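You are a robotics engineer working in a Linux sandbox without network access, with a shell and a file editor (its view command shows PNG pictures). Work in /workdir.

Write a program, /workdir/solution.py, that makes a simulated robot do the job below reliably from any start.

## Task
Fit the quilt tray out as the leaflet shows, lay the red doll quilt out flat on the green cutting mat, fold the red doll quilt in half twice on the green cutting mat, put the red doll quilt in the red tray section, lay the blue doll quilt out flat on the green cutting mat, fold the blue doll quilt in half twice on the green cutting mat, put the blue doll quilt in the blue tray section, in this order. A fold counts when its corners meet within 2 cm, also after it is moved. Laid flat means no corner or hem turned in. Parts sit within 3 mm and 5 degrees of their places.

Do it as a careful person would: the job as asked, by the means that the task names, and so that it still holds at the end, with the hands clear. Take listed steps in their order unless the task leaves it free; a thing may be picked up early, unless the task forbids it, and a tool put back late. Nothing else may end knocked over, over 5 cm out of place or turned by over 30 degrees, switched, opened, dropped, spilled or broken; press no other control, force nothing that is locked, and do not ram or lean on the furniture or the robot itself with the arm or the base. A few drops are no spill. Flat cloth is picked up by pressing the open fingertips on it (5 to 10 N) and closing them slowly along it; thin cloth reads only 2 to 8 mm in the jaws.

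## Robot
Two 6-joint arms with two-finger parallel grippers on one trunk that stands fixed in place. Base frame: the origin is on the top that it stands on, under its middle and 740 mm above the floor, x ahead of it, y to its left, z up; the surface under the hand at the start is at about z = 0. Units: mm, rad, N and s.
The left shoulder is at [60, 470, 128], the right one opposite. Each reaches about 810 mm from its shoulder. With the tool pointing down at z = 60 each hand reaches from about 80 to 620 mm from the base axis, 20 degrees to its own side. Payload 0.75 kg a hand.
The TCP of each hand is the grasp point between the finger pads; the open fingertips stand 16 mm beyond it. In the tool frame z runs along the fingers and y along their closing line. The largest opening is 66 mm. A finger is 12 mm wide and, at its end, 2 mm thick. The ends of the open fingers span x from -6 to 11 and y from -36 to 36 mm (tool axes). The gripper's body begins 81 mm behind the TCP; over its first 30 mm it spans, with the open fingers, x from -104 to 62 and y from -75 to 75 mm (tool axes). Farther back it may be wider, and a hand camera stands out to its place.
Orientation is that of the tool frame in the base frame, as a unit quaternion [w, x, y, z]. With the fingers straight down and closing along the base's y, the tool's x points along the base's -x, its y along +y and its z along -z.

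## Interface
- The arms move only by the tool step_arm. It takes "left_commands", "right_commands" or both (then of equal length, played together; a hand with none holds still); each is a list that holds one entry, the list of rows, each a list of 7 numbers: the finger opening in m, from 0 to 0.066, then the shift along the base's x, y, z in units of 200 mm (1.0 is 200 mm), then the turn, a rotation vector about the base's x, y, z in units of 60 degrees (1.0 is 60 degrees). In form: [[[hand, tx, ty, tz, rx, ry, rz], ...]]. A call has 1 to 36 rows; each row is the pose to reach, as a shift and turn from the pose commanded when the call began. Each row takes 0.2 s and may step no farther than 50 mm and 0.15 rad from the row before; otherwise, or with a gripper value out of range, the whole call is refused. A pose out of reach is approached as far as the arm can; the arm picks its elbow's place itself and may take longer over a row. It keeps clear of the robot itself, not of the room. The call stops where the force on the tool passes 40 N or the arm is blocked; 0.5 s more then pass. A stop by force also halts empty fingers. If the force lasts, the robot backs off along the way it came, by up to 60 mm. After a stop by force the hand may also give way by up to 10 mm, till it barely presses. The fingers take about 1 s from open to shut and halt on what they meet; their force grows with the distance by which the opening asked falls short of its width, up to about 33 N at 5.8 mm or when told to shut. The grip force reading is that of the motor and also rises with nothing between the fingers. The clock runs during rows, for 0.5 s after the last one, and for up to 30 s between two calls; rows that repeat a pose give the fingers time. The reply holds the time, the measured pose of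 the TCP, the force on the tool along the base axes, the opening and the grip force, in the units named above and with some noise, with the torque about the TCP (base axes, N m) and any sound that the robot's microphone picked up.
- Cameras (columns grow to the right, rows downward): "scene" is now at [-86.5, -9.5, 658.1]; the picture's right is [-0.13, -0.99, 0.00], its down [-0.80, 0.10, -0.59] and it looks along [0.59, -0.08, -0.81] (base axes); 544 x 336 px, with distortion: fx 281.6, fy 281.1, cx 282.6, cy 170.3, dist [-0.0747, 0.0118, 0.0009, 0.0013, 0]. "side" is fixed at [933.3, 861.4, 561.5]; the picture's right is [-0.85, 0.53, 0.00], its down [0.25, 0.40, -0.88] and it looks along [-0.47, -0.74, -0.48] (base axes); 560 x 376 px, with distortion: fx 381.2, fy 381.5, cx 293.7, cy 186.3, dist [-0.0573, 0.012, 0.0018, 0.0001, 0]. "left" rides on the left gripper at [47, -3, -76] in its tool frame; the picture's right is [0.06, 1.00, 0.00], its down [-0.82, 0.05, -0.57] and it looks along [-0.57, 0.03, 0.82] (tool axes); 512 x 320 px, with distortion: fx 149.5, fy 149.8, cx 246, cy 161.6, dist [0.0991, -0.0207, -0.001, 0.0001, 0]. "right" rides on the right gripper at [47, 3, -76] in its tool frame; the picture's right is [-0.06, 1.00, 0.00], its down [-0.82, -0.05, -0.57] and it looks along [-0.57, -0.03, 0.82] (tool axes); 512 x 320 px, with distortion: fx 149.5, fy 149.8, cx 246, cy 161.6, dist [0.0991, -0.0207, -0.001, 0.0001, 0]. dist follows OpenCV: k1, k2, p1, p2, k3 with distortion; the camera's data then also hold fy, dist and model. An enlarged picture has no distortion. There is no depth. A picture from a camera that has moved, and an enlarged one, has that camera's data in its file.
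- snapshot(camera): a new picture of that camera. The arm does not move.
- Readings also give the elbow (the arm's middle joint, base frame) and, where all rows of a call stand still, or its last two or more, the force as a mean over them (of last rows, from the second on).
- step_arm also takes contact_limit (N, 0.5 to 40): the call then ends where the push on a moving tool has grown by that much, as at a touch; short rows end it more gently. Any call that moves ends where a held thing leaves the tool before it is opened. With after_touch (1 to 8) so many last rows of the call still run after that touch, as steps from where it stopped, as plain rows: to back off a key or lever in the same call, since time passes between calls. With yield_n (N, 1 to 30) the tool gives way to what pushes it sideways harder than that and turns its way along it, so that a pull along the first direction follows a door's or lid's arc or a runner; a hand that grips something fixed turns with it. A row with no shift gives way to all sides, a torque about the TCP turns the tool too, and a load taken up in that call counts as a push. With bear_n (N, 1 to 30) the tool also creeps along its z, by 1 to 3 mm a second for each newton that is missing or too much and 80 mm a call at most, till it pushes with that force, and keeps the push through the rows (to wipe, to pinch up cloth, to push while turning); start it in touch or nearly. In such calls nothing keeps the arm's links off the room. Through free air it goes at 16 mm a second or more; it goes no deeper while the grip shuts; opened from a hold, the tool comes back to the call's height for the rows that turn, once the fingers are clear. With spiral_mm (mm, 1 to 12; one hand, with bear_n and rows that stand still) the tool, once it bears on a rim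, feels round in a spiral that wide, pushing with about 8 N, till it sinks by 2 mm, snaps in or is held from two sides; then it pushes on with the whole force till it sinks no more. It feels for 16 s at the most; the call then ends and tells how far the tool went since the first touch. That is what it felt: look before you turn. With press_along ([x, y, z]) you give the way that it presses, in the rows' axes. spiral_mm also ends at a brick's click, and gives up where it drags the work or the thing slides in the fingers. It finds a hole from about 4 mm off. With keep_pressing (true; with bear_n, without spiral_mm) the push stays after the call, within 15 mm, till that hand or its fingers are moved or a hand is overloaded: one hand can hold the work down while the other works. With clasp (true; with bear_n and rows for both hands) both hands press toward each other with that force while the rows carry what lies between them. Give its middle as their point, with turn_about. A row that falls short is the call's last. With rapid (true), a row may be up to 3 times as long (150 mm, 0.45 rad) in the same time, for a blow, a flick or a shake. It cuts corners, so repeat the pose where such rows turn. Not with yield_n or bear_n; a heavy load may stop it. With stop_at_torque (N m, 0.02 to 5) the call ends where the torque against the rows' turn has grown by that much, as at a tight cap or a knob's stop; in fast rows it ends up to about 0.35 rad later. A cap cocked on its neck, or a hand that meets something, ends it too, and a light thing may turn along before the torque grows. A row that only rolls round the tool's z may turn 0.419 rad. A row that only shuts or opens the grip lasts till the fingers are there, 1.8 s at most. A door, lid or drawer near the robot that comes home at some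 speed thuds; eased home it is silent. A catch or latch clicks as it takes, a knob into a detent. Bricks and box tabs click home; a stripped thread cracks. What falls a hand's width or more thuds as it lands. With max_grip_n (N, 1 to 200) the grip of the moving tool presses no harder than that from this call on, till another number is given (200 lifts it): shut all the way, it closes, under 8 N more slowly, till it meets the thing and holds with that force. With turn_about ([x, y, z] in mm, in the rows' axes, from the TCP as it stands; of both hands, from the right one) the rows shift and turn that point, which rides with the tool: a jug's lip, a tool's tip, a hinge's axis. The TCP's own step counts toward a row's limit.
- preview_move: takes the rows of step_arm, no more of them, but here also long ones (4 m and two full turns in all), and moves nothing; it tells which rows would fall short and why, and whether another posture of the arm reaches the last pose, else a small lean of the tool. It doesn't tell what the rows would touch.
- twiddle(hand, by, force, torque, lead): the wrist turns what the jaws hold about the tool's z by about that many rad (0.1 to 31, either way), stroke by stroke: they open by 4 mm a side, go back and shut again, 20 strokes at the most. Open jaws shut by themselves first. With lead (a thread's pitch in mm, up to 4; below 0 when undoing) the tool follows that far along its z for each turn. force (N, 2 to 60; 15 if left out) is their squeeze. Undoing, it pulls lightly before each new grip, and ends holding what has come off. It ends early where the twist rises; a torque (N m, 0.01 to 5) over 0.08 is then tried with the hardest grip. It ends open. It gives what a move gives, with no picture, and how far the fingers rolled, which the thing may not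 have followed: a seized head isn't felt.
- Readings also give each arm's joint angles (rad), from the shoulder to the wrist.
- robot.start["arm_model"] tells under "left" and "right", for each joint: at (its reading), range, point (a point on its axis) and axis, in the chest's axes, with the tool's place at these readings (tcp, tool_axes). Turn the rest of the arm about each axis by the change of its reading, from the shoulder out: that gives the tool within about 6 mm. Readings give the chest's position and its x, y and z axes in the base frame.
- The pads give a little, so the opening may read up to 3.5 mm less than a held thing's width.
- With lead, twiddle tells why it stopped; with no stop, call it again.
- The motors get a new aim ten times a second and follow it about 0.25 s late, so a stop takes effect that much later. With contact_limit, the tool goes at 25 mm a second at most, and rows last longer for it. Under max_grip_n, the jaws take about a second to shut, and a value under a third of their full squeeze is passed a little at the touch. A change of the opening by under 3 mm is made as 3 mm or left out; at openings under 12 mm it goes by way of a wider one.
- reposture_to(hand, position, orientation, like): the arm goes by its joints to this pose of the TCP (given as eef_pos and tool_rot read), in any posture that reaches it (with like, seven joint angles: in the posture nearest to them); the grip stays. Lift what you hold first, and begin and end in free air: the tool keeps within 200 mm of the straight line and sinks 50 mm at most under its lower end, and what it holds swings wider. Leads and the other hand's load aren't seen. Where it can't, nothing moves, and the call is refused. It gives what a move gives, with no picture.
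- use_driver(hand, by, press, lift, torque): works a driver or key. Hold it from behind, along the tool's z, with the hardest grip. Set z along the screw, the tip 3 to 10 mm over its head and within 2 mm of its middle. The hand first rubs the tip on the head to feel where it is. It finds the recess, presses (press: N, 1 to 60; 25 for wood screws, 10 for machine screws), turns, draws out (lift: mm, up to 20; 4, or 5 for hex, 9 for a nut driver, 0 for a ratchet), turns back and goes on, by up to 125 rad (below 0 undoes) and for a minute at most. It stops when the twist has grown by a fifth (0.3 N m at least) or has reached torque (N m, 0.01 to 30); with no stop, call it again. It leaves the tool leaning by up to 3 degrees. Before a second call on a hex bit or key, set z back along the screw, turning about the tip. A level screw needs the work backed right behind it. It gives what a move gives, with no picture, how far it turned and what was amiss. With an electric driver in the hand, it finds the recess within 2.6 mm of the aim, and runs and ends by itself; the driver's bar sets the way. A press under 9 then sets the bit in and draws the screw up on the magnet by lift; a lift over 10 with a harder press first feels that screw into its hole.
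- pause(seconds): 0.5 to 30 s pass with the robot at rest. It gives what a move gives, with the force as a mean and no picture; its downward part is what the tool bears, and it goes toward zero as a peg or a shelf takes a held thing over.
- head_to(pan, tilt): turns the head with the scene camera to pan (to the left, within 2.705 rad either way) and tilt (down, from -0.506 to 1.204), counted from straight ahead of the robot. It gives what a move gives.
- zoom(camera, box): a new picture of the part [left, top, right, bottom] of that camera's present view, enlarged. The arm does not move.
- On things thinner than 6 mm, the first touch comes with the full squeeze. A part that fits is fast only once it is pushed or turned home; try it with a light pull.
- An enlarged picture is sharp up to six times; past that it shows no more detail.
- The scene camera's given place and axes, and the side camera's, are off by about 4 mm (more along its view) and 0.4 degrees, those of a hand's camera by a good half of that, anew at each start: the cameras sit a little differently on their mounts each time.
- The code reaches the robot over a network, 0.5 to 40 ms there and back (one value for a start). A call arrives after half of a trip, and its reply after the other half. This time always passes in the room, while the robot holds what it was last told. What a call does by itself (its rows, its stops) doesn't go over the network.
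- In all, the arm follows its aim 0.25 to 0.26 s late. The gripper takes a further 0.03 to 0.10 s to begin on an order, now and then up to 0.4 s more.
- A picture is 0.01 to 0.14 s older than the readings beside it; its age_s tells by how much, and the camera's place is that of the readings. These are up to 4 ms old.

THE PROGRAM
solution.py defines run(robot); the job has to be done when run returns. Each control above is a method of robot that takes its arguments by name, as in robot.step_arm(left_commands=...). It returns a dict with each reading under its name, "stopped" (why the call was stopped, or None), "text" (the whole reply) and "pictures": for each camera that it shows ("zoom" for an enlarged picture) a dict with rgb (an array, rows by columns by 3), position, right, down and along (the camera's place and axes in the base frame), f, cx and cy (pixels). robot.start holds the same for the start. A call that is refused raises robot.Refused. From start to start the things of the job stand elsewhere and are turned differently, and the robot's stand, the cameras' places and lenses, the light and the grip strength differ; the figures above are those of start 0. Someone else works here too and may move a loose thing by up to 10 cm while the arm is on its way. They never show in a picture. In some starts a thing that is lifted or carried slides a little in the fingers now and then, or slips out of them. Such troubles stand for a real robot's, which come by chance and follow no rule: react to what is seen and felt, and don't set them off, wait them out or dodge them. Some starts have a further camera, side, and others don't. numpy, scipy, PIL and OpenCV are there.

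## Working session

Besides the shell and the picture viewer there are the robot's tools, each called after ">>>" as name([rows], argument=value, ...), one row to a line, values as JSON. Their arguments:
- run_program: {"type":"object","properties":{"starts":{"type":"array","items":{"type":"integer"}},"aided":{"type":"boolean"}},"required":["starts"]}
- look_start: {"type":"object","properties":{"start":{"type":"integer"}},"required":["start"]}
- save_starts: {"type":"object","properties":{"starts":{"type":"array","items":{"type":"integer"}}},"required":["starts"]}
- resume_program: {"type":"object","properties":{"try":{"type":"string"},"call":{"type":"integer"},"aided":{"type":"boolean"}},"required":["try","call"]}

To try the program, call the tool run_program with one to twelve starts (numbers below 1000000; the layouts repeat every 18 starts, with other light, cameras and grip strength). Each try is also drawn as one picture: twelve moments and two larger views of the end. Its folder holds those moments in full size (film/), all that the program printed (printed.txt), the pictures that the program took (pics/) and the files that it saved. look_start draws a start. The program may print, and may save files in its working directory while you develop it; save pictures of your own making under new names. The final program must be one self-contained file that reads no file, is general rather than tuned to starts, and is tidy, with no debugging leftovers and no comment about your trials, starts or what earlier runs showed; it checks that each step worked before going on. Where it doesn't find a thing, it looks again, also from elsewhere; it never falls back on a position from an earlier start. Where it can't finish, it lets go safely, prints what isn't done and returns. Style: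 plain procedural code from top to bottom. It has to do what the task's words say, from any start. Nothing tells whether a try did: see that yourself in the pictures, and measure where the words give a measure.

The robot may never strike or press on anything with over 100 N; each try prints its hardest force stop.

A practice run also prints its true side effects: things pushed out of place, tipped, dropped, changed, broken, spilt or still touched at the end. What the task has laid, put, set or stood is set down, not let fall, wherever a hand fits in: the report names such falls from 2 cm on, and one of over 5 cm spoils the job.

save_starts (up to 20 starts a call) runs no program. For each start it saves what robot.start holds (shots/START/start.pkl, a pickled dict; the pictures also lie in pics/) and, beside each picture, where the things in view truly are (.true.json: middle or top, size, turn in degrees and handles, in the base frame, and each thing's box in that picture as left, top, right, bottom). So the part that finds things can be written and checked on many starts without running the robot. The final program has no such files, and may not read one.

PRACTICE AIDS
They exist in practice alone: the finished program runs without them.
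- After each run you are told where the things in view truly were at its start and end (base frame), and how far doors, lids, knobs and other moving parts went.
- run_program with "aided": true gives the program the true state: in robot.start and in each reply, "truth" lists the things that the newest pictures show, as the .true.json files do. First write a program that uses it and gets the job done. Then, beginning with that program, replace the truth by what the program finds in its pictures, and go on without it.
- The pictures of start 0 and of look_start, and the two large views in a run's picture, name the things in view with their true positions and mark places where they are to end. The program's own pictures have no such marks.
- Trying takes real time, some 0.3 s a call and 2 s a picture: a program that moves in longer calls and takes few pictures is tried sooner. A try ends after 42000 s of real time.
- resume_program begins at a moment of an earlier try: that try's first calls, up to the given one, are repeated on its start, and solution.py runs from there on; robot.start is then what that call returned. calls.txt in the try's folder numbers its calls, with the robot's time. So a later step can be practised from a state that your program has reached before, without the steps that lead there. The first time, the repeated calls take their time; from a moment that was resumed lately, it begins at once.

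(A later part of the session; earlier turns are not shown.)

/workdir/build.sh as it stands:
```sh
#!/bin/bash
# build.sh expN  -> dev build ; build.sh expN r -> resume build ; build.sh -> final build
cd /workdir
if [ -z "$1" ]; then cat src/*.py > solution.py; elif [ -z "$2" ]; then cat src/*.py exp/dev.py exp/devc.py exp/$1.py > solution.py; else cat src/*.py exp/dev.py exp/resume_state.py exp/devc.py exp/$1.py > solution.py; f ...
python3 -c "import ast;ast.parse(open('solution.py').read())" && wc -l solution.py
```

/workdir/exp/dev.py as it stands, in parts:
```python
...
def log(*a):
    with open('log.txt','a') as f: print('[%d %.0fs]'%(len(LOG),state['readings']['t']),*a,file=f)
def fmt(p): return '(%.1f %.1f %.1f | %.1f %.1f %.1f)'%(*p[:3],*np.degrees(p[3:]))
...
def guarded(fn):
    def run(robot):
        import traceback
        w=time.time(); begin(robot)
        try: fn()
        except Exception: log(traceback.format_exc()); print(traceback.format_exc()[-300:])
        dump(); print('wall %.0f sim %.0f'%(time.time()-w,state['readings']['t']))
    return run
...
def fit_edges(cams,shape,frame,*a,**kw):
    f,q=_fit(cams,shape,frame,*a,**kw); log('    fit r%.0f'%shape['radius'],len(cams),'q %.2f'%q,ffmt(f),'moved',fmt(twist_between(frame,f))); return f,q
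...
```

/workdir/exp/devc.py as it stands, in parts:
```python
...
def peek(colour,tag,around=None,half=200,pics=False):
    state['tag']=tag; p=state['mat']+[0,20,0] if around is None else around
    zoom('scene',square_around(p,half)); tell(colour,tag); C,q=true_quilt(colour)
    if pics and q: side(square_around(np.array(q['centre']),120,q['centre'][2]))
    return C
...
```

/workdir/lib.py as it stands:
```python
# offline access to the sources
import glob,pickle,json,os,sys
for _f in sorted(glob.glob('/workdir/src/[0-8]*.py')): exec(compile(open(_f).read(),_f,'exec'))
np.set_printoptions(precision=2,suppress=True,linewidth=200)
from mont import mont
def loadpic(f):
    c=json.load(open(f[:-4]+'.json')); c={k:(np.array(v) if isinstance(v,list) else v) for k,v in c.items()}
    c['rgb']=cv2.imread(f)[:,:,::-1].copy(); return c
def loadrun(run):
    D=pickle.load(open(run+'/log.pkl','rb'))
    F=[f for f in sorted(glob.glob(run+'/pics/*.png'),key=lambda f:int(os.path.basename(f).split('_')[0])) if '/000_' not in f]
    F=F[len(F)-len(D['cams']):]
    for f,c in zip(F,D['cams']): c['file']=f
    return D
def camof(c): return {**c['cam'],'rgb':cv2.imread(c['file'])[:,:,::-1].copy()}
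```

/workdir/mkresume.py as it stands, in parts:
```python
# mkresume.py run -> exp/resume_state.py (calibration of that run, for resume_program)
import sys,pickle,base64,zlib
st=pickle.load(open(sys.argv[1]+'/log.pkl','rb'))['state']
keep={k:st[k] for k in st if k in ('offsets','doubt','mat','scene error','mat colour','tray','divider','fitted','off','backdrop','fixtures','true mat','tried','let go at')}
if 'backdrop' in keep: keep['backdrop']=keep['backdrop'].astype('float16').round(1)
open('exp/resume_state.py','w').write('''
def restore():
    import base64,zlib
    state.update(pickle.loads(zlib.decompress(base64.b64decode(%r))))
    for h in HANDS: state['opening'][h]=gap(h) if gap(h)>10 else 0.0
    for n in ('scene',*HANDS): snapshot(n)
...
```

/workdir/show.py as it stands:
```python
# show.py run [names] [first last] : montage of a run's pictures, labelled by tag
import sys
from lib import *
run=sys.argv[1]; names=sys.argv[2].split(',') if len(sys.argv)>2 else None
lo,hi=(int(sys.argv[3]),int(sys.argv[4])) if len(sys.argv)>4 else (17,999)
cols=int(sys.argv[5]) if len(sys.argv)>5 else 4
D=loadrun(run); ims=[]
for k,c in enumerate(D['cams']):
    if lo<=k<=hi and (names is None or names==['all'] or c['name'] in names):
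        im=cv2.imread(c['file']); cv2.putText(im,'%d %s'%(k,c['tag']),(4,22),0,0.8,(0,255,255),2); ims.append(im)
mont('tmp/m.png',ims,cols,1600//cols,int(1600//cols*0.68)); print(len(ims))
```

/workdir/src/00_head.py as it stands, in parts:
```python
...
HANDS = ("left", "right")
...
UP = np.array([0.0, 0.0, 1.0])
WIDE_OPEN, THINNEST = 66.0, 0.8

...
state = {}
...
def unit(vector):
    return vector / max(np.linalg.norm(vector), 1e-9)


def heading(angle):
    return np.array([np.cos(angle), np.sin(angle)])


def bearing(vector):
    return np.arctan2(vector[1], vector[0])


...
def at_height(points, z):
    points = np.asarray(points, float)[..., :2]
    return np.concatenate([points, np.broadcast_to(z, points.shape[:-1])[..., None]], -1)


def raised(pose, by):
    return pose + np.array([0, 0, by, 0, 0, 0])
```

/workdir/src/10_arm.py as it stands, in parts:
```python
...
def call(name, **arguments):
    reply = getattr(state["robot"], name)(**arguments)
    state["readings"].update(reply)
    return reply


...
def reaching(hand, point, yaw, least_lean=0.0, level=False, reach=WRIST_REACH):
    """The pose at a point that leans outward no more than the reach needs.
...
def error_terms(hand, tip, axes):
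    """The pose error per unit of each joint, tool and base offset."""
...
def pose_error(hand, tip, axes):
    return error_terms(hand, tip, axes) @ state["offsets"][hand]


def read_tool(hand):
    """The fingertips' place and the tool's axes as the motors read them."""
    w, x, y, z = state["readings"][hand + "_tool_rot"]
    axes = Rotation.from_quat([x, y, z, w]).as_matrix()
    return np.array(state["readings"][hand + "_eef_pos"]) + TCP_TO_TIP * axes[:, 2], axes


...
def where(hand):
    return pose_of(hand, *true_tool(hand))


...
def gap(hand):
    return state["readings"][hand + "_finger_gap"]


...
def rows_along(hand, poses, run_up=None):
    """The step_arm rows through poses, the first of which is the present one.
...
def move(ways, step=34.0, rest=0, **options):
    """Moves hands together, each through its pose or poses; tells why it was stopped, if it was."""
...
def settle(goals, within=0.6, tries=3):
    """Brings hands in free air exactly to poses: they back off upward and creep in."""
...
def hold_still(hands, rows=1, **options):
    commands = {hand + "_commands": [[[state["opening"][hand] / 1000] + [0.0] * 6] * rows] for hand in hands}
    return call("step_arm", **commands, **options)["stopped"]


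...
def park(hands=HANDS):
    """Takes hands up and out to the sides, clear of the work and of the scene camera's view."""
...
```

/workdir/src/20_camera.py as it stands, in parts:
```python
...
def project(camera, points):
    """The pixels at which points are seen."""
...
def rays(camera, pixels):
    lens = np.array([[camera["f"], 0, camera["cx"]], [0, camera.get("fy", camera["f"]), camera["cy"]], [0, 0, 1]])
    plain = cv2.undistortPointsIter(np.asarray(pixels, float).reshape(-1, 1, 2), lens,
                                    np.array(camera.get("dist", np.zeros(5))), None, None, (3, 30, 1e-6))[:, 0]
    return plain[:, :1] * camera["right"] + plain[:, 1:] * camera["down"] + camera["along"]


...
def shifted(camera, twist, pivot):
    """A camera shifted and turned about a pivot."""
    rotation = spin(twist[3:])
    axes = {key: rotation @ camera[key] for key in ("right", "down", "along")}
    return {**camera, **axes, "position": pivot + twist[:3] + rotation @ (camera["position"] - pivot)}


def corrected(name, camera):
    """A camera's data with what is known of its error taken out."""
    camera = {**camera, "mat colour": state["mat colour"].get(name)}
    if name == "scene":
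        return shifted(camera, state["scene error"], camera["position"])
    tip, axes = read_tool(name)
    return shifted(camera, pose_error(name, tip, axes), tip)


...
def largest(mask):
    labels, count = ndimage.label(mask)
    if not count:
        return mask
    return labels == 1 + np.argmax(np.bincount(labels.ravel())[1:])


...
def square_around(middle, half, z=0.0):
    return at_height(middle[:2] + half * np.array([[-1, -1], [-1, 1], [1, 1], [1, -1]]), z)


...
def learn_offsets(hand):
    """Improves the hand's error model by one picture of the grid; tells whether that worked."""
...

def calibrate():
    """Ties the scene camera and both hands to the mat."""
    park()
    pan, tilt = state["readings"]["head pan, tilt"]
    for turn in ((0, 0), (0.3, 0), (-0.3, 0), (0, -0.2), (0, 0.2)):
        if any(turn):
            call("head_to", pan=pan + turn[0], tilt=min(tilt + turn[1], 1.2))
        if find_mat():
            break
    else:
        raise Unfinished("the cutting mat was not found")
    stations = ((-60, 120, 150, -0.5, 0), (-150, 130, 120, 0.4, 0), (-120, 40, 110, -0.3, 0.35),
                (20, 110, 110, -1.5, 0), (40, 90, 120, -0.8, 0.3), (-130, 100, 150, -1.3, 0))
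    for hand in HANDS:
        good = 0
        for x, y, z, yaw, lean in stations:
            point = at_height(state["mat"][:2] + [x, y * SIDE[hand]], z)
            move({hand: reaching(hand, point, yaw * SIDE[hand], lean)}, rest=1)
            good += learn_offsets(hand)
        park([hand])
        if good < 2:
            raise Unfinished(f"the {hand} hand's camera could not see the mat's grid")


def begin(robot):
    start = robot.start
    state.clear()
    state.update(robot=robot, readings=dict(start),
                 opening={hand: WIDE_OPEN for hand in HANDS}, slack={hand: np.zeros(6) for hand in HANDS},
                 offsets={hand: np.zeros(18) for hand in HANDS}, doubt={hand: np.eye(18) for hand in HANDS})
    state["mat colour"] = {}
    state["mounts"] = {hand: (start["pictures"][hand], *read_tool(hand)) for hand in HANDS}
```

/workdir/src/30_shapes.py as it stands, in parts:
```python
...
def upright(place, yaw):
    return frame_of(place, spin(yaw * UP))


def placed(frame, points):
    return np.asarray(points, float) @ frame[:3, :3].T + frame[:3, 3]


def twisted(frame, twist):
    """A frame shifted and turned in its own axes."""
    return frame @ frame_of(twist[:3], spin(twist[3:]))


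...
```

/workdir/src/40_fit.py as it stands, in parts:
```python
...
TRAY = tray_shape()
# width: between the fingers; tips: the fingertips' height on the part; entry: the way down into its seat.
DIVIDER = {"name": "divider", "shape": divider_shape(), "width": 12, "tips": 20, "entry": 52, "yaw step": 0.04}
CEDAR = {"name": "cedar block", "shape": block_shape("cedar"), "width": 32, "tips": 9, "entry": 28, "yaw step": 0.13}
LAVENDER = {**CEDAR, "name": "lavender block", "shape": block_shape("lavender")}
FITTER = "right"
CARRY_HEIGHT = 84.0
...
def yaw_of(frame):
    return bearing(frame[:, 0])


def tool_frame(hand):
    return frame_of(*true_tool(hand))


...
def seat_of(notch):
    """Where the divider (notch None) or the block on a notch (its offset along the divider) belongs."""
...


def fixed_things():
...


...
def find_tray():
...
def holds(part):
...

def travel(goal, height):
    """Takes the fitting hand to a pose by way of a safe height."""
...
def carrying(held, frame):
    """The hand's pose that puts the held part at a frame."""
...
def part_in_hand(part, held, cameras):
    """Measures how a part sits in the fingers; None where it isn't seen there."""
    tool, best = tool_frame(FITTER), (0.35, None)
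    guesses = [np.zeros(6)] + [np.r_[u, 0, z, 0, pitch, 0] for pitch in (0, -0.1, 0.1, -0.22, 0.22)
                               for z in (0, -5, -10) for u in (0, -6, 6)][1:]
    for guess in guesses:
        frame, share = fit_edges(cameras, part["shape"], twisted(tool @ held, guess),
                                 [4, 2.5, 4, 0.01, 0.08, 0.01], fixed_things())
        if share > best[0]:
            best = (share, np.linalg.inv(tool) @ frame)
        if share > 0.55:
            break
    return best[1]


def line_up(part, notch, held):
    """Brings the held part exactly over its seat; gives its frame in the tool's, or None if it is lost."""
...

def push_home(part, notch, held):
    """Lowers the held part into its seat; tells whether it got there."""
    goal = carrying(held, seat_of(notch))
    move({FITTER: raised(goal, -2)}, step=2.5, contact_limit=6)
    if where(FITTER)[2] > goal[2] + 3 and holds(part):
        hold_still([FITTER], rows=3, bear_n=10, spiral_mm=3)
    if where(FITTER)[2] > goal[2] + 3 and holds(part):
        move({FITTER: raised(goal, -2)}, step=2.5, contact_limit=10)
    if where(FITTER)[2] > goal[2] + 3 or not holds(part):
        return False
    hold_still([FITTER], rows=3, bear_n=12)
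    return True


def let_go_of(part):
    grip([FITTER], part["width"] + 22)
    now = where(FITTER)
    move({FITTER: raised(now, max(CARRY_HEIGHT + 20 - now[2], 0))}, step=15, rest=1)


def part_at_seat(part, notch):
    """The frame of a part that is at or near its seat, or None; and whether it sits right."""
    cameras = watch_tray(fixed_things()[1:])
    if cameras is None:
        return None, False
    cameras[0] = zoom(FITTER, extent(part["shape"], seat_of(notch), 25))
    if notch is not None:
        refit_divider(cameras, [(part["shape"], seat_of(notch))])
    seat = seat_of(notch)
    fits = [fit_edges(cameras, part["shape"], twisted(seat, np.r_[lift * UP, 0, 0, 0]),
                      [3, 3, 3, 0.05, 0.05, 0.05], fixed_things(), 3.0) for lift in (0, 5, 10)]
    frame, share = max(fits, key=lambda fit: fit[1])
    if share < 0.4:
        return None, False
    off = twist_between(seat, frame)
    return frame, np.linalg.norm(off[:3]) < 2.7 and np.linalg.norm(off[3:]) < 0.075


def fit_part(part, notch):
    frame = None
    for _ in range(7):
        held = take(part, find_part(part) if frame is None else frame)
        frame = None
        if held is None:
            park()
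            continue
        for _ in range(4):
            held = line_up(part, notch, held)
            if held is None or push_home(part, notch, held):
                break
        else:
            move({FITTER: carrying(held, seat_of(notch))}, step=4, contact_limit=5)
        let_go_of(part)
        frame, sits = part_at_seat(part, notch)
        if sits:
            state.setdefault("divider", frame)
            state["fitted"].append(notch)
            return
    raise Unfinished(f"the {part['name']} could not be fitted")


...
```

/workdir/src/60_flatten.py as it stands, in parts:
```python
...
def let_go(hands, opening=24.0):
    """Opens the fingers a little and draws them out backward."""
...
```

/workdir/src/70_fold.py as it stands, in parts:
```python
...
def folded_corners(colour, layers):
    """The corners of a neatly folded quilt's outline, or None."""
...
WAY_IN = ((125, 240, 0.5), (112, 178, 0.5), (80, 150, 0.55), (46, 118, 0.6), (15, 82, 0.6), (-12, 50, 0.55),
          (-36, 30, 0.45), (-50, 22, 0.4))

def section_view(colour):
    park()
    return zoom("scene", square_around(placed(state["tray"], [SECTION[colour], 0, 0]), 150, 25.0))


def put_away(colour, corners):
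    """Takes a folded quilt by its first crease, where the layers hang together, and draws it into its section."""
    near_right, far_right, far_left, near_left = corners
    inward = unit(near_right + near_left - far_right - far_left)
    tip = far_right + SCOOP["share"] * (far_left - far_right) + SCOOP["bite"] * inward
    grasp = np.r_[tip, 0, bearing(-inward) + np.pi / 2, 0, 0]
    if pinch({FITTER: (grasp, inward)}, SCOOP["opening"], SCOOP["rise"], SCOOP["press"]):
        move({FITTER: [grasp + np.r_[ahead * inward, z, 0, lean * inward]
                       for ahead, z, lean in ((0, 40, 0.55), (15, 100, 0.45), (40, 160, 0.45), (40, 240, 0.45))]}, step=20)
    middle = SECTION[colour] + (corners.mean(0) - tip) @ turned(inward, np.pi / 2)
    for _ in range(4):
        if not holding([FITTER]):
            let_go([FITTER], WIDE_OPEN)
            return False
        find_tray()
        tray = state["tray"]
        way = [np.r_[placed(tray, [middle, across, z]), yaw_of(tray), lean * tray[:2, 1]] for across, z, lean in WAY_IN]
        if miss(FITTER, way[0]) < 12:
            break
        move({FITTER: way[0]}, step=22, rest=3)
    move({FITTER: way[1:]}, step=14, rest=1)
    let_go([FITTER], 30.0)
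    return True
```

View /workdir/tmp/m.png

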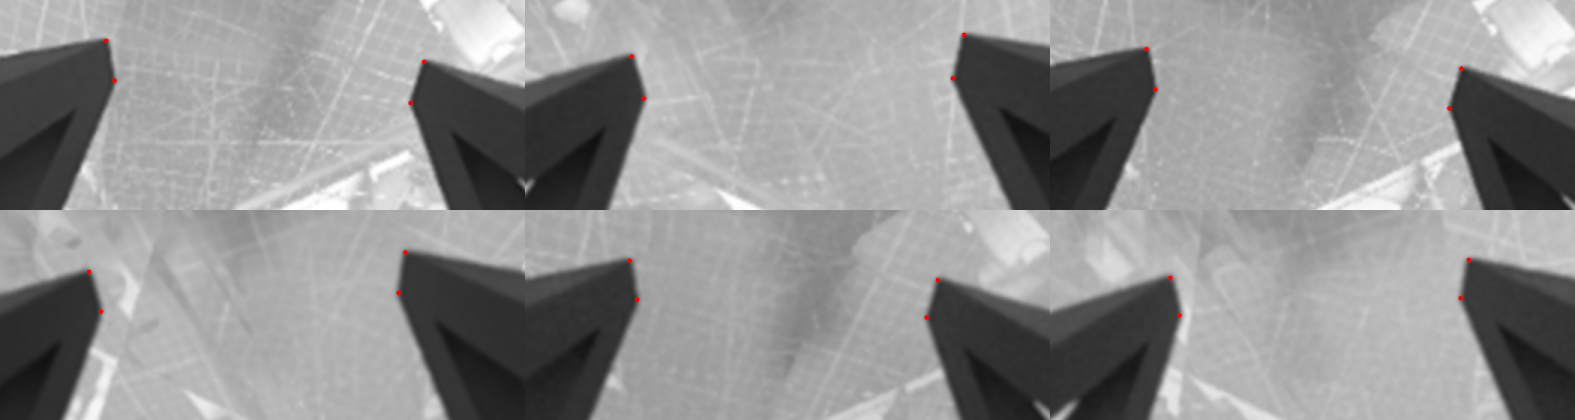

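```bash
cd /workdir; cp -r src tmp/src_038
python3 - <<'E'
s=open('src/10_arm.py').read()
s=s.replace('''    return error_terms(hand, tip, axes) @ state["offsets"][hand]
''','''    return error_terms(hand, tip, axes) @ state["offsets"][hand] + np.r_[axes @ state["fingers"][hand], 0, 0, 0]
''')
open('src/10_arm.py','w').write(s)
s=open('src/20_camera.py').read()
s=s.replace('''    return shifted(camera, pose_error(name, tip, axes), tip)
''','''    return shifted(camera, error_terms(name, tip, axes) @ state["offsets"][name], tip)
''')
s=s.replace('''def calibrate():
''','''def finger_offset(pictures, camera, tip, axes):
    """How far the open fingertips lie from where their camera's data put them, in the tool's axes."""
    light = np.sort([picture.max(2) for picture in pictures], 0)[-2]
    light = cv2.GaussianBlur(cv2.resize(light, None, fx=4, fy=4, interpolation=cv2.INTER_CUBIC), (0, 0), 2)
    sights = []
    for side in (-1, 1):
        near = project(camera, tip + axes @ [2, side * WIDE_OPEN / 2, 0]).astype(int) * 4
        u, v = np.meshgrid(np.arange(-70, 71) + near[0], np.arange(-70, 71) + near[1])
        dark = largest(light[v, u] < np.mean(np.percentile(light[v, u], (8, 55))))
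        pixels = np.c_[u[dark], v[dark]]
        ends = [pixels[pixels @ way > (pixels @ way).max() - 1.5].mean(0)
                for way in ((-0.55 * side, -0.83), (-side, 0.08))]
        sight = rays(camera, (np.mean(ends, 0) - 1.5) / 4)[0] @ axes
        sights.append(sight / sight[2])
    depth = WIDE_OPEN / (sights[1][1] - sights[0][1])
    offset = (camera["position"] - tip) @ axes + depth * np.mean(sights, 0) - [FINGER_MIDDLE, 0, 0]
    return offset if np.linalg.norm(offset) < 14 else np.zeros(3)


def calibrate():
''')
s=s.replace('''        good = 0
''','''        good, pictures = 0, []
''').replace('''            good += learn_offsets(hand)
''','''            good += learn_offsets(hand)
            pictures.append(state["mounts"][hand][0]["rgb"])
        state["fingers"][hand] = finger_offset(pictures, *state["mounts"][hand])
''').replace('''    state["mat colour"] = {}
''','''    state["mat colour"], state["fingers"] = {}, {hand: np.zeros(3) for hand in HANDS}
''')
open('src/20_camera.py','w').write(s)
s=open('src/00_head.py').read()
s=s.replace('WIDE_OPEN, THINNEST = 66.0, 0.8','WIDE_OPEN, THINNEST, FINGER_MIDDLE = 66.0, 0.8, 4.0')
open('src/00_head.py','w').write(s)

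s=open('src/40_fit.py').read()
s=s.replace('[4, 2.5, 4, 0.01, 0.08, 0.01]','[4, 1.2, 4, 0.01, 0.08, 0.01]')
a=s.index('def push_home'); b=s.index('def let_go_of')
s=s[:a]+'''def push_home(part, notch, held):
    """Lowers the held part into its seat, a little to one side if it meets a rim; tells whether it got there."""
    seat = seat_of(notch)
    aside = np.r_[seat[:3, 1 if notch is None else 0], 0, 0, 0]
    for shift in (0, 1.7, -1.7, 3.4, -3.4):
        goal = carrying(held, seat) + shift * aside
        if shift:
            settle({FITTER: raised(goal, where(FITTER)[2] - goal[2] + 6)}, within=0.5)
        for _ in range(3):
            move({FITTER: raised(goal, -2)}, step=2.5, contact_limit=6)
            height = where(FITTER)[2] - goal[2]
            if height < 3 or abs(height - part["rim"]) < 3 or not holds(part):
                break
        if not holds(part):
            return False
        if height < 3:
            hold_still([FITTER], rows=3, bear_n=12)
            return True
    return False


def set_down(part, held):
    """Stands the held part on the mat, where it can be taken afresh; gives its frame."""
    frame = upright(at_height(state["mat"][:2] + [-40, -95], 0), yaw_of(tool_frame(FITTER) @ held))
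    goal = carrying(held, frame)
    travel(raised(goal, 18), CARRY_HEIGHT + part["tips"])
    move({FITTER: raised(goal, -2)}, step=3, contact_limit=6)
    let_go_of(part)
    return frame


'''+s[b:]
s=s.replace('''"entry": 52, "yaw step": 0.04}''','''"entry": 52, "rim": 44,
           "yaw step": 0.04}''').replace('''"entry": 28, "yaw step": 0.13}''','''"entry": 28, "rim": 12,
         "yaw step": 0.13}''').replace('entry: the way down into its seat.','entry: the way down into its seat;\n# rim: how high over its seat it rests if it misses.')
s=s.replace('''    fits = [fit_edges(cameras, part["shape"], twisted(seat, np.r_[lift * UP, 0, 0, 0]),
                      [3, 3, 3, 0.05, 0.05, 0.05], fixed_things(), 3.0) for lift in (0, 5, 10)]''','''    fits = [fit_edges(cameras, part["shape"], twisted(seat, np.r_[along, 0, lift, 0, pitch, 0]),
                      [3, 3, 3, 0.05, 0.05, 0.05], fixed_things(), 3.0)
            for along, lift, pitch in ((0, 0, 0), (0, 5, 0), (0, 10, 0), (4, 6, -0.28), (-4, 6, 0.28))]''')
s=s.replace('''        for _ in range(4):
            held = line_up(part, notch, held)
            if held is None or push_home(part, notch, held):
                break
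        else:
            move({FITTER: carrying(held, seat_of(notch))}, step=4, contact_limit=5)
        let_go_of(part)
''','''        held = line_up(part, notch, held)
        if held is not None and not push_home(part, notch, held) and holds(part):
            frame = set_down(part, held)
            continue
        let_go_of(part)
''')
open('src/40_fit.py','w').write(s)

s=open('mkresume.py').read()
s=s.replace("'offsets',","'offsets','fingers',").replace("if 'backdrop' in keep","""if 'fingers' not in keep:
    from lib import *
    D=loadrun(sys.argv[1]); keep['fingers']={}
    for h in HANDS:
        cs=[c for c in D['cams'] if c['name']==h][:6]; r={}
        for x in D['log'][:cs[-1]['n']]: r.update(x['r'])
        state['readings']=r; P=[loadpic(c['file']) for c in cs]; keep['fingers'][h]=finger_offset([p['rgb'] for p in P],P[-1],*read_tool(h))
print(keep['fingers'])
if 'backdrop' in keep""")
open('mkresume.py','w').write(s)

s=open('src/70_fold.py').read()
s=s.replace('''def section_view''','''def press_on(hand, pose, force):
    """Brings a hand down on cloth at a pose and presses."""
    move({hand: [raised(where(hand), max(0, 100 - where(hand)[2])), raised(pose, 80), raised(pose, 25)]})
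    move({hand: raised(pose, 5)}, step=12, rest=1)
    hold_still([hand], rows=7, bear_n=force, press_along=[0, 0, -1])


def shove(hand, start, end, yaw, turn, height):
    """Presses the open fingers on a folded quilt and slides it over the mat, turning it on the way."""
    state["opening"][hand] = WIDE_OPEN
    press_on(hand, reaching(hand, at_height(start, height), yaw, level=True), 5.0)
    way = [reaching(hand, at_height(start + share * (end - start), where(hand)[2]), yaw + share * turn, level=True)
           for share in np.linspace(0, 1, 7)[1:]]
    move({hand: way}, step=10, rest=1, bear_n=5.0, press_along=[0, 0, -1])
    move({hand: raised(where(hand), 50)}, step=15)


def shovelling(tip, yaw, opening, lean):
    """The pose whose lower fingertip is at a point, with the hand leaning along its closing line."""
    inward = heading(yaw + np.pi / 2)
    return np.r_[tip + opening / 2 * np.r_[inward * np.cos(lean), np.sin(lean)], yaw, inward * lean]


def section_view''')
open('src/70_fold.py','w').write(s)
E
python3 mkresume.py runs/031_start2
cat > exp/f6.py <<'E'
def look(tag,at=None,half=70):
    peek('red',tag,None,220); side(square_around(where('right') if at is None else at,half,20))
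def main():
    restore(); c=folded_corners('red',4); nr,fr,fl,nl=c
    y0=bearing(fr+fl-nr-nl); mid=c.mean(0)
    shove('left',mid,state['mat'][:2]+[-60,105],y0-np.pi/2,-y0,32)
    c=folded_corners('red',4); nr,fr,fl,nl=c
    inward=unit(nl+fl-nr-fr); yaw=bearing(inward)-np.pi/2; edge=(nr+fr)/2
    state['opening']['left']=40.
    press_on('left',np.r_[edge+80*inward,32,yaw-np.pi/2,-0.35*inward],4.)
    state['opening']['right']=66.
    L=1.03
    press_on('right',shovelling(at_height(edge-14*inward,0),yaw,66,L),2.)
    look('borne'); dz=where('right')[2]-shovelling(at_height(edge,0),yaw,66,L)[2]; log('dz',dz)
    for d in (8,22,36):
        move({'right':shovelling(at_height(edge+d*inward,dz),yaw,66,L)},step=4,rest=1); look('in %d'%d)
    ws=np.r_[np.linspace(66,0,12),0]
    rows=rows_along('right',[shovelling(at_height(edge+36*inward,dz+(66-w)/11),yaw,w,0.85+(L-0.85)*w/66) for w in ws])
    call('step_arm',right_commands=[[[w/1000,*r[1:]] for w,r in zip(ws[1:],rows)]]); state['opening']['right']=0.; log('PINCH',gap('right'),fmt(where('right'))); look('shut')
    move({'left':raised(where('left'),60)},step=15); park(['left'])
    g=where('right')
    move({'right':[np.r_[g[:2]+a*inward,z,yaw,l*inward] for a,z,l in ((5,40,.8),(25,100,.55),(60,160,.4),(60,240,.4))]},step=20,rest=2)
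    peek('red','hang',None,260); side(square_around(where('right'),110,where('right')[2]-60))
    find_tray(); tray=state['tray']
    way=[np.r_[placed(tray,[-102,across+8,z]),yaw_of(tray),lean*tray[:2,1]] for across,z,lean in WAY_IN]
    move({'right':way[0]},step=22,rest=3); move({'right':way[1:]},step=14,rest=1)
    mid=placed(tray,[-102,0,0]); peek('red','down',mid,170)
    let_go(['right'],30.); park(); peek('red','stowed',mid,170); side(square_around(mid,140,30))
run=guarded(main)
E
./build.sh f6 r
```

```text
{'left': array([-4.86, -0.28,  6.1 ]), 'right': array([-1.75, -1.  ,  2.47])}
1758 solution.py
```

>>> resume_program(try="031_start2", call=101, aided=true)

```text
start 2: the program ran to its end; ended at 255 s after 46 calls; force stops 0; side effects: none; picture: runs/039_start2/film.png
truly, at the start (base frame, mm): oak quilt tray middle [382.0, -418.0, 25.0], turned -91.0 degrees; tray divider middle [291.0, -233.0, 36.0], turned 0.0 degrees; cedar block middle [421.0, -234.0, 24.0], turned 0.0 degrees; lavender block middle [481.0, -234.0, 24.0], turned 0.0 degrees; cedar block middle [541.0, -234.0, 24.0], turned 0.0 degrees; red doll quilt middle [298.0, 218.0, 20.0], its own corners [[296.0, 214.0, 3.0], [377.0, 276.0, 10.0], [418.0, 149.0, 22.0], [221.0, 128.0, 3.0]], 35% lying open; green cutting mat top [380.0, -50.0, 0.0], turned -90.0 degrees; red tray section top [278.0, -416.0, 6.0], turned -91.0 degrees; blue doll quilt middle [548.0, 211.0, 22.0], its own corners [[460.0, 215.0, 3.0], [576.0, 277.0, 3.0], [668.0, 195.0, 9.0], [546.0, 214.0, 74.0]], 28% lying open; blue tray section top [486.0, -420.0, 6.0], turned -91.0 degrees; fittings holder middle [376.0, -233.0, 10.0], turned -90.0 degrees
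truly, at the end (base frame, mm): oak quilt tray middle [382.0, -418.0, 25.0], turned -91.0 degrees; tray divider middle [291.0, -233.0, 36.0], turned 0.0 degrees; cedar block middle [421.0, -234.0, 24.0], turned 0.0 degrees; lavender block middle [481.0, -234.0, 24.0], turned 0.0 degrees; cedar block middle [541.0, -234.0, 24.0], turned 0.0 degrees; red doll quilt middle [283.0, -423.0, 19.0], its own corners [[214.0, -481.0, 27.0], [218.0, -489.0, 9.0], [215.0, -493.0, 14.0], [220.0, -498.0, 21.0]], 26% lying open; green cutting mat top [380.0, -50.0, 0.0], turned -90.0 degrees; red tray section top [278.0, -416.0, 6.0], turned -91.0 degrees; blue doll quilt middle [548.0, 211.0, 22.0], its own corners [[460.0, 215.0, 3.0], [576.0, 277.0, 3.0], [668.0, 195.0, 9.0], [546.0, 214.0, 74.0]], 28% lying open; blue tray section top [486.0, -420.0, 6.0], turned -91.0 degrees; fittings holder middle [376.0, -233.0, 10.0], turned -90.0 degrees
wall 350 sim 255
```

```bash
cd /workdir; grep -vE "pic |fit r" runs/039*/log.txt | sed -E 's/, .press_along.: \[0, 0, -1\]//' | cut -c1-180; python3 show.py runs/039_start2 all 3 30 5
```

```text
[4 191s] TRUE red  pack at [ 205. -184.] order [1 2 3 0] d [[-4, -4], [0, -12], [-4, 0]] z [ 3.  8. 14. 21.] top 31.0 SPREAD 13
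[4 191s] SEEN [[203, -202], [337, -175], [320, -28], [189, -40]] [137. 147. 132. 163.] rough 11
[4 191s] FOLDED red 4 True
[5 196s]   move left (262.1 -111.1 57.0 | -81.8 2.3 -15.9) err (4.0 4.9 -6.8 | 0.2 0.2 0.3) F [1.0, -0.9, 2.8] gap 65.7 
[6 197s]   move left (262.1 -111.1 37.0 | -81.8 2.3 -15.9) err (-3.0 1.1 -5.1 | -0.3 -0.3 0.7) F [1.8, -3.0, 2.6] gap 65.7 
[7 199s]   hold left {'bear_n': 5.0} (259.1 -111.0 15.8 | -81.8 2.2 -15.5) F [0.9, -3.2, 6.0] gap 65.7 0.1 
[8 203s]   move left (309.0 51.7 15.8 | -90.0 0.0 -0.0) err (-5.2 -9.7 -3.2 | -1.2 -0.1 -1.7) F [2.3, -11.1, 8.4] gap 65.7 
[9 205s]   move left (303.9 42.0 62.7 | -91.2 -0.1 -1.7) err (4.2 8.6 -14.8 | 0.9 -0.7 1.7) F [0.3, -1.6, -4.3] gap 65.7 
[10 208s]   move left (250.0 490.0 200.0 | 0.0 0.0 0.0) err (0.9 -0.7 13.0 | 0.2 0.9 1.1) F [0.1, -0.2, -3.8] gap 65.7 
[11 208s] TRUE red  pack at [240. -15.] order [1 2 3 0] d [[-5, -4], [-1, -12], [-4, 2]] z [ 3.  8. 14. 21.] top 31.0 SPREAD 14
[11 208s] SEEN [[236, -31], [373, -30], [377, 118], [247, 131]] [137. 148. 131. 162.] rough 13
[11 208s] FOLDED red 4 True
[12 213s]   move left (308.2 49.7 57.0 | -92.8 -1.0 -20.0) err (-1.0 1.5 -7.4 | -0.1 -1.0 0.7) F [1.2, -0.4, 3.4] gap 39.5 
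[13 214s]   move left (308.2 49.7 37.0 | -92.8 -1.0 -20.0) err (-1.1 0.7 -2.0 | 0.2 -0.2 0.1) F [0.4, -0.7, 4.2] gap 39.5 
[14 216s]   hold left {'bear_n': 4.0} (307.6 49.9 18.0 | -92.6 -1.1 -20.0) F [0.1, 0.0, 6.1] gap 39.5 0.0 
[15 220s]   move right (304.5 -27.2 53.3 | -2.8 2.8 58.9) err (0.9 -2.8 -1.0 | -0.7 0.5 -0.7) F [1.7, 1.1, 2.5] gap 66.1 
[16 221s]   move right (304.5 -27.2 33.3 | -2.8 2.8 58.9) err (-0.9 0.1 -0.7 | -0.2 -0.3 -0.1) F [-2.5, -4.2, 5.1] gap 65.7 
[17 223s]   hold right {'bear_n': 2.0} (303.8 -26.8 32.6 | -3.0 2.6 59.0) F [-2.7, -4.9, 5.3] gap 65.7 0.1 
[18 223s] TRUE red borne pack at [240. -15.] order [1 2 3 0] d [[-4, -4], [-1, -12], [-4, 3]] z [ 3.  8. 14. 21.] top 33.0 SPREAD 15
[20 223s] dz 4.281640035811417
[21 225s]   move right (305.6 -5.2 32.6 | -2.8 2.8 58.9) err (6.8 -3.8 0.1 | -1.3 1.0 0.1) F [-3.1, -10.1, 7.6] gap 65.7 
[22 225s] TRUE red in 8 pack at [240. -15.] order [1 2 3 0] d [[-4, -4], [-1, -12], [-4, 3]] z [ 3.  8. 14. 21.] top 33.0 SPREAD 15
[24 226s]   move right (306.3 8.8 32.6 | -2.8 2.8 58.9) err (5.5 -1.9 -0.1 | -0.3 0.6 -0.2) F [-2.3, -10.1, 7.9] gap 65.7 
[25 226s] TRUE red in 22 pack at [241. -15.] order [1 2 3 0] d [[-5, -4], [-2, -12], [-5, 3]] z [ 3.  8. 14. 20.] top 32.0 SPREAD 15
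[27 228s]   move right (306.9 22.8 32.6 | -2.8 2.8 58.9) err (1.0 -0.4 0.1 | 0.2 0.2 -0.2) F [-1.9, -10.9, 7.3] gap 65.7 
[28 228s] TRUE red in 36 pack at [246. -16.] order [1 2 3 0] d [[-7, -3], [-5, -11], [-9, 4]] z [ 3.  7. 14. 21.] top 41.0 SPREAD 16
[30 231s] PINCH 10.3 (292.3 17.5 14.1 | -1.2 0.8 49.6)
[31 231s] TRUE red shut pack at [244. -16.] order [1 2 0 3] d [[-8, -4], [-10, 5], [-7, -9]] z [ 3. 18. 29. 30.] top 43.0 SPREAD 14
[33 233s]   move left (305.6 48.2 76.8 | -92.7 -1.1 -20.2) err (2.9 -1.3 -3.0 | -0.4 -0.1 0.4) F [1.0, -1.5, -4.6] gap 39.5 
[34 237s]   move left (250.0 490.0 200.0 | 0.0 0.0 0.0) err (0.2 -1.6 9.9 | -0.1 0.6 1.1) F [-2.6, -1.1, -5.8] gap 39.5 
[35 241s]   move right (295.6 77.4 240.0 | -2.8 1.1 22.9) err (2.8 -2.9 -12.5 | -0.6 1.8 2.7) F [-8.5, -14.7, -7.8] gap 9.5 
[36 241s] TRUE red hang pack at [256.  36.] order [1 2 0 3] d [[-14, 7], [-17, 26], [-14, 12]] z [227. 244. 254. 261.] top 270.0 SPREAD 31
[39 245s]   move right (270.3 -284.9 239.6 | -1.7 0.8 28.6) err (-2.6 -3.8 8.4 | -0.2 -0.8 0.7) F [5.7, 3.6, 2.2] gap 9.5 
[40 250s]   move right (265.2 -459.7 21.6 | -1.7 0.7 22.9) err (-1.8 6.3 4.0 | 0.5 0.0 1.7) F [2.2, 1.3, 7.2] gap 9.9 
[41 250s] TRUE red down pack at [ 218. -491.] order [1 2 0 3] d [[-9, 1], [-12, 18], [-9, 6]] z [19. 40. 51. 58.] top 67.0 SPREAD 22
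[42 251s]   hold right {} (263.6 -456.2 24.1 | -1.1 0.9 23.9) F [1.8, -1.1, 2.4] gap 30.0 0.0 
[43 253s]   move right (262.7 -480.5 78.9 | -1.1 0.9 23.9) err (1.4 -1.6 1.7 | 0.1 0.2 -0.2) F [0.6, 0.6, -4.3] gap 30.0 
[44 255s]   move right (250.0 -490.0 200.0 | 0.0 0.0 0.0) err (1.2 0.7 -1.2 | 0.4 -0.0 0.2) F [-3.3, 0.1, -3.4] gap 30.0 
[45 255s] TRUE red stowed pack at [ 204. -491.] order [1 2 3 0] d [[-3, -4], [2, -9], [-4, 8]] z [ 9. 14. 21. 27.] top 40.0 SPREAD 18
19
```

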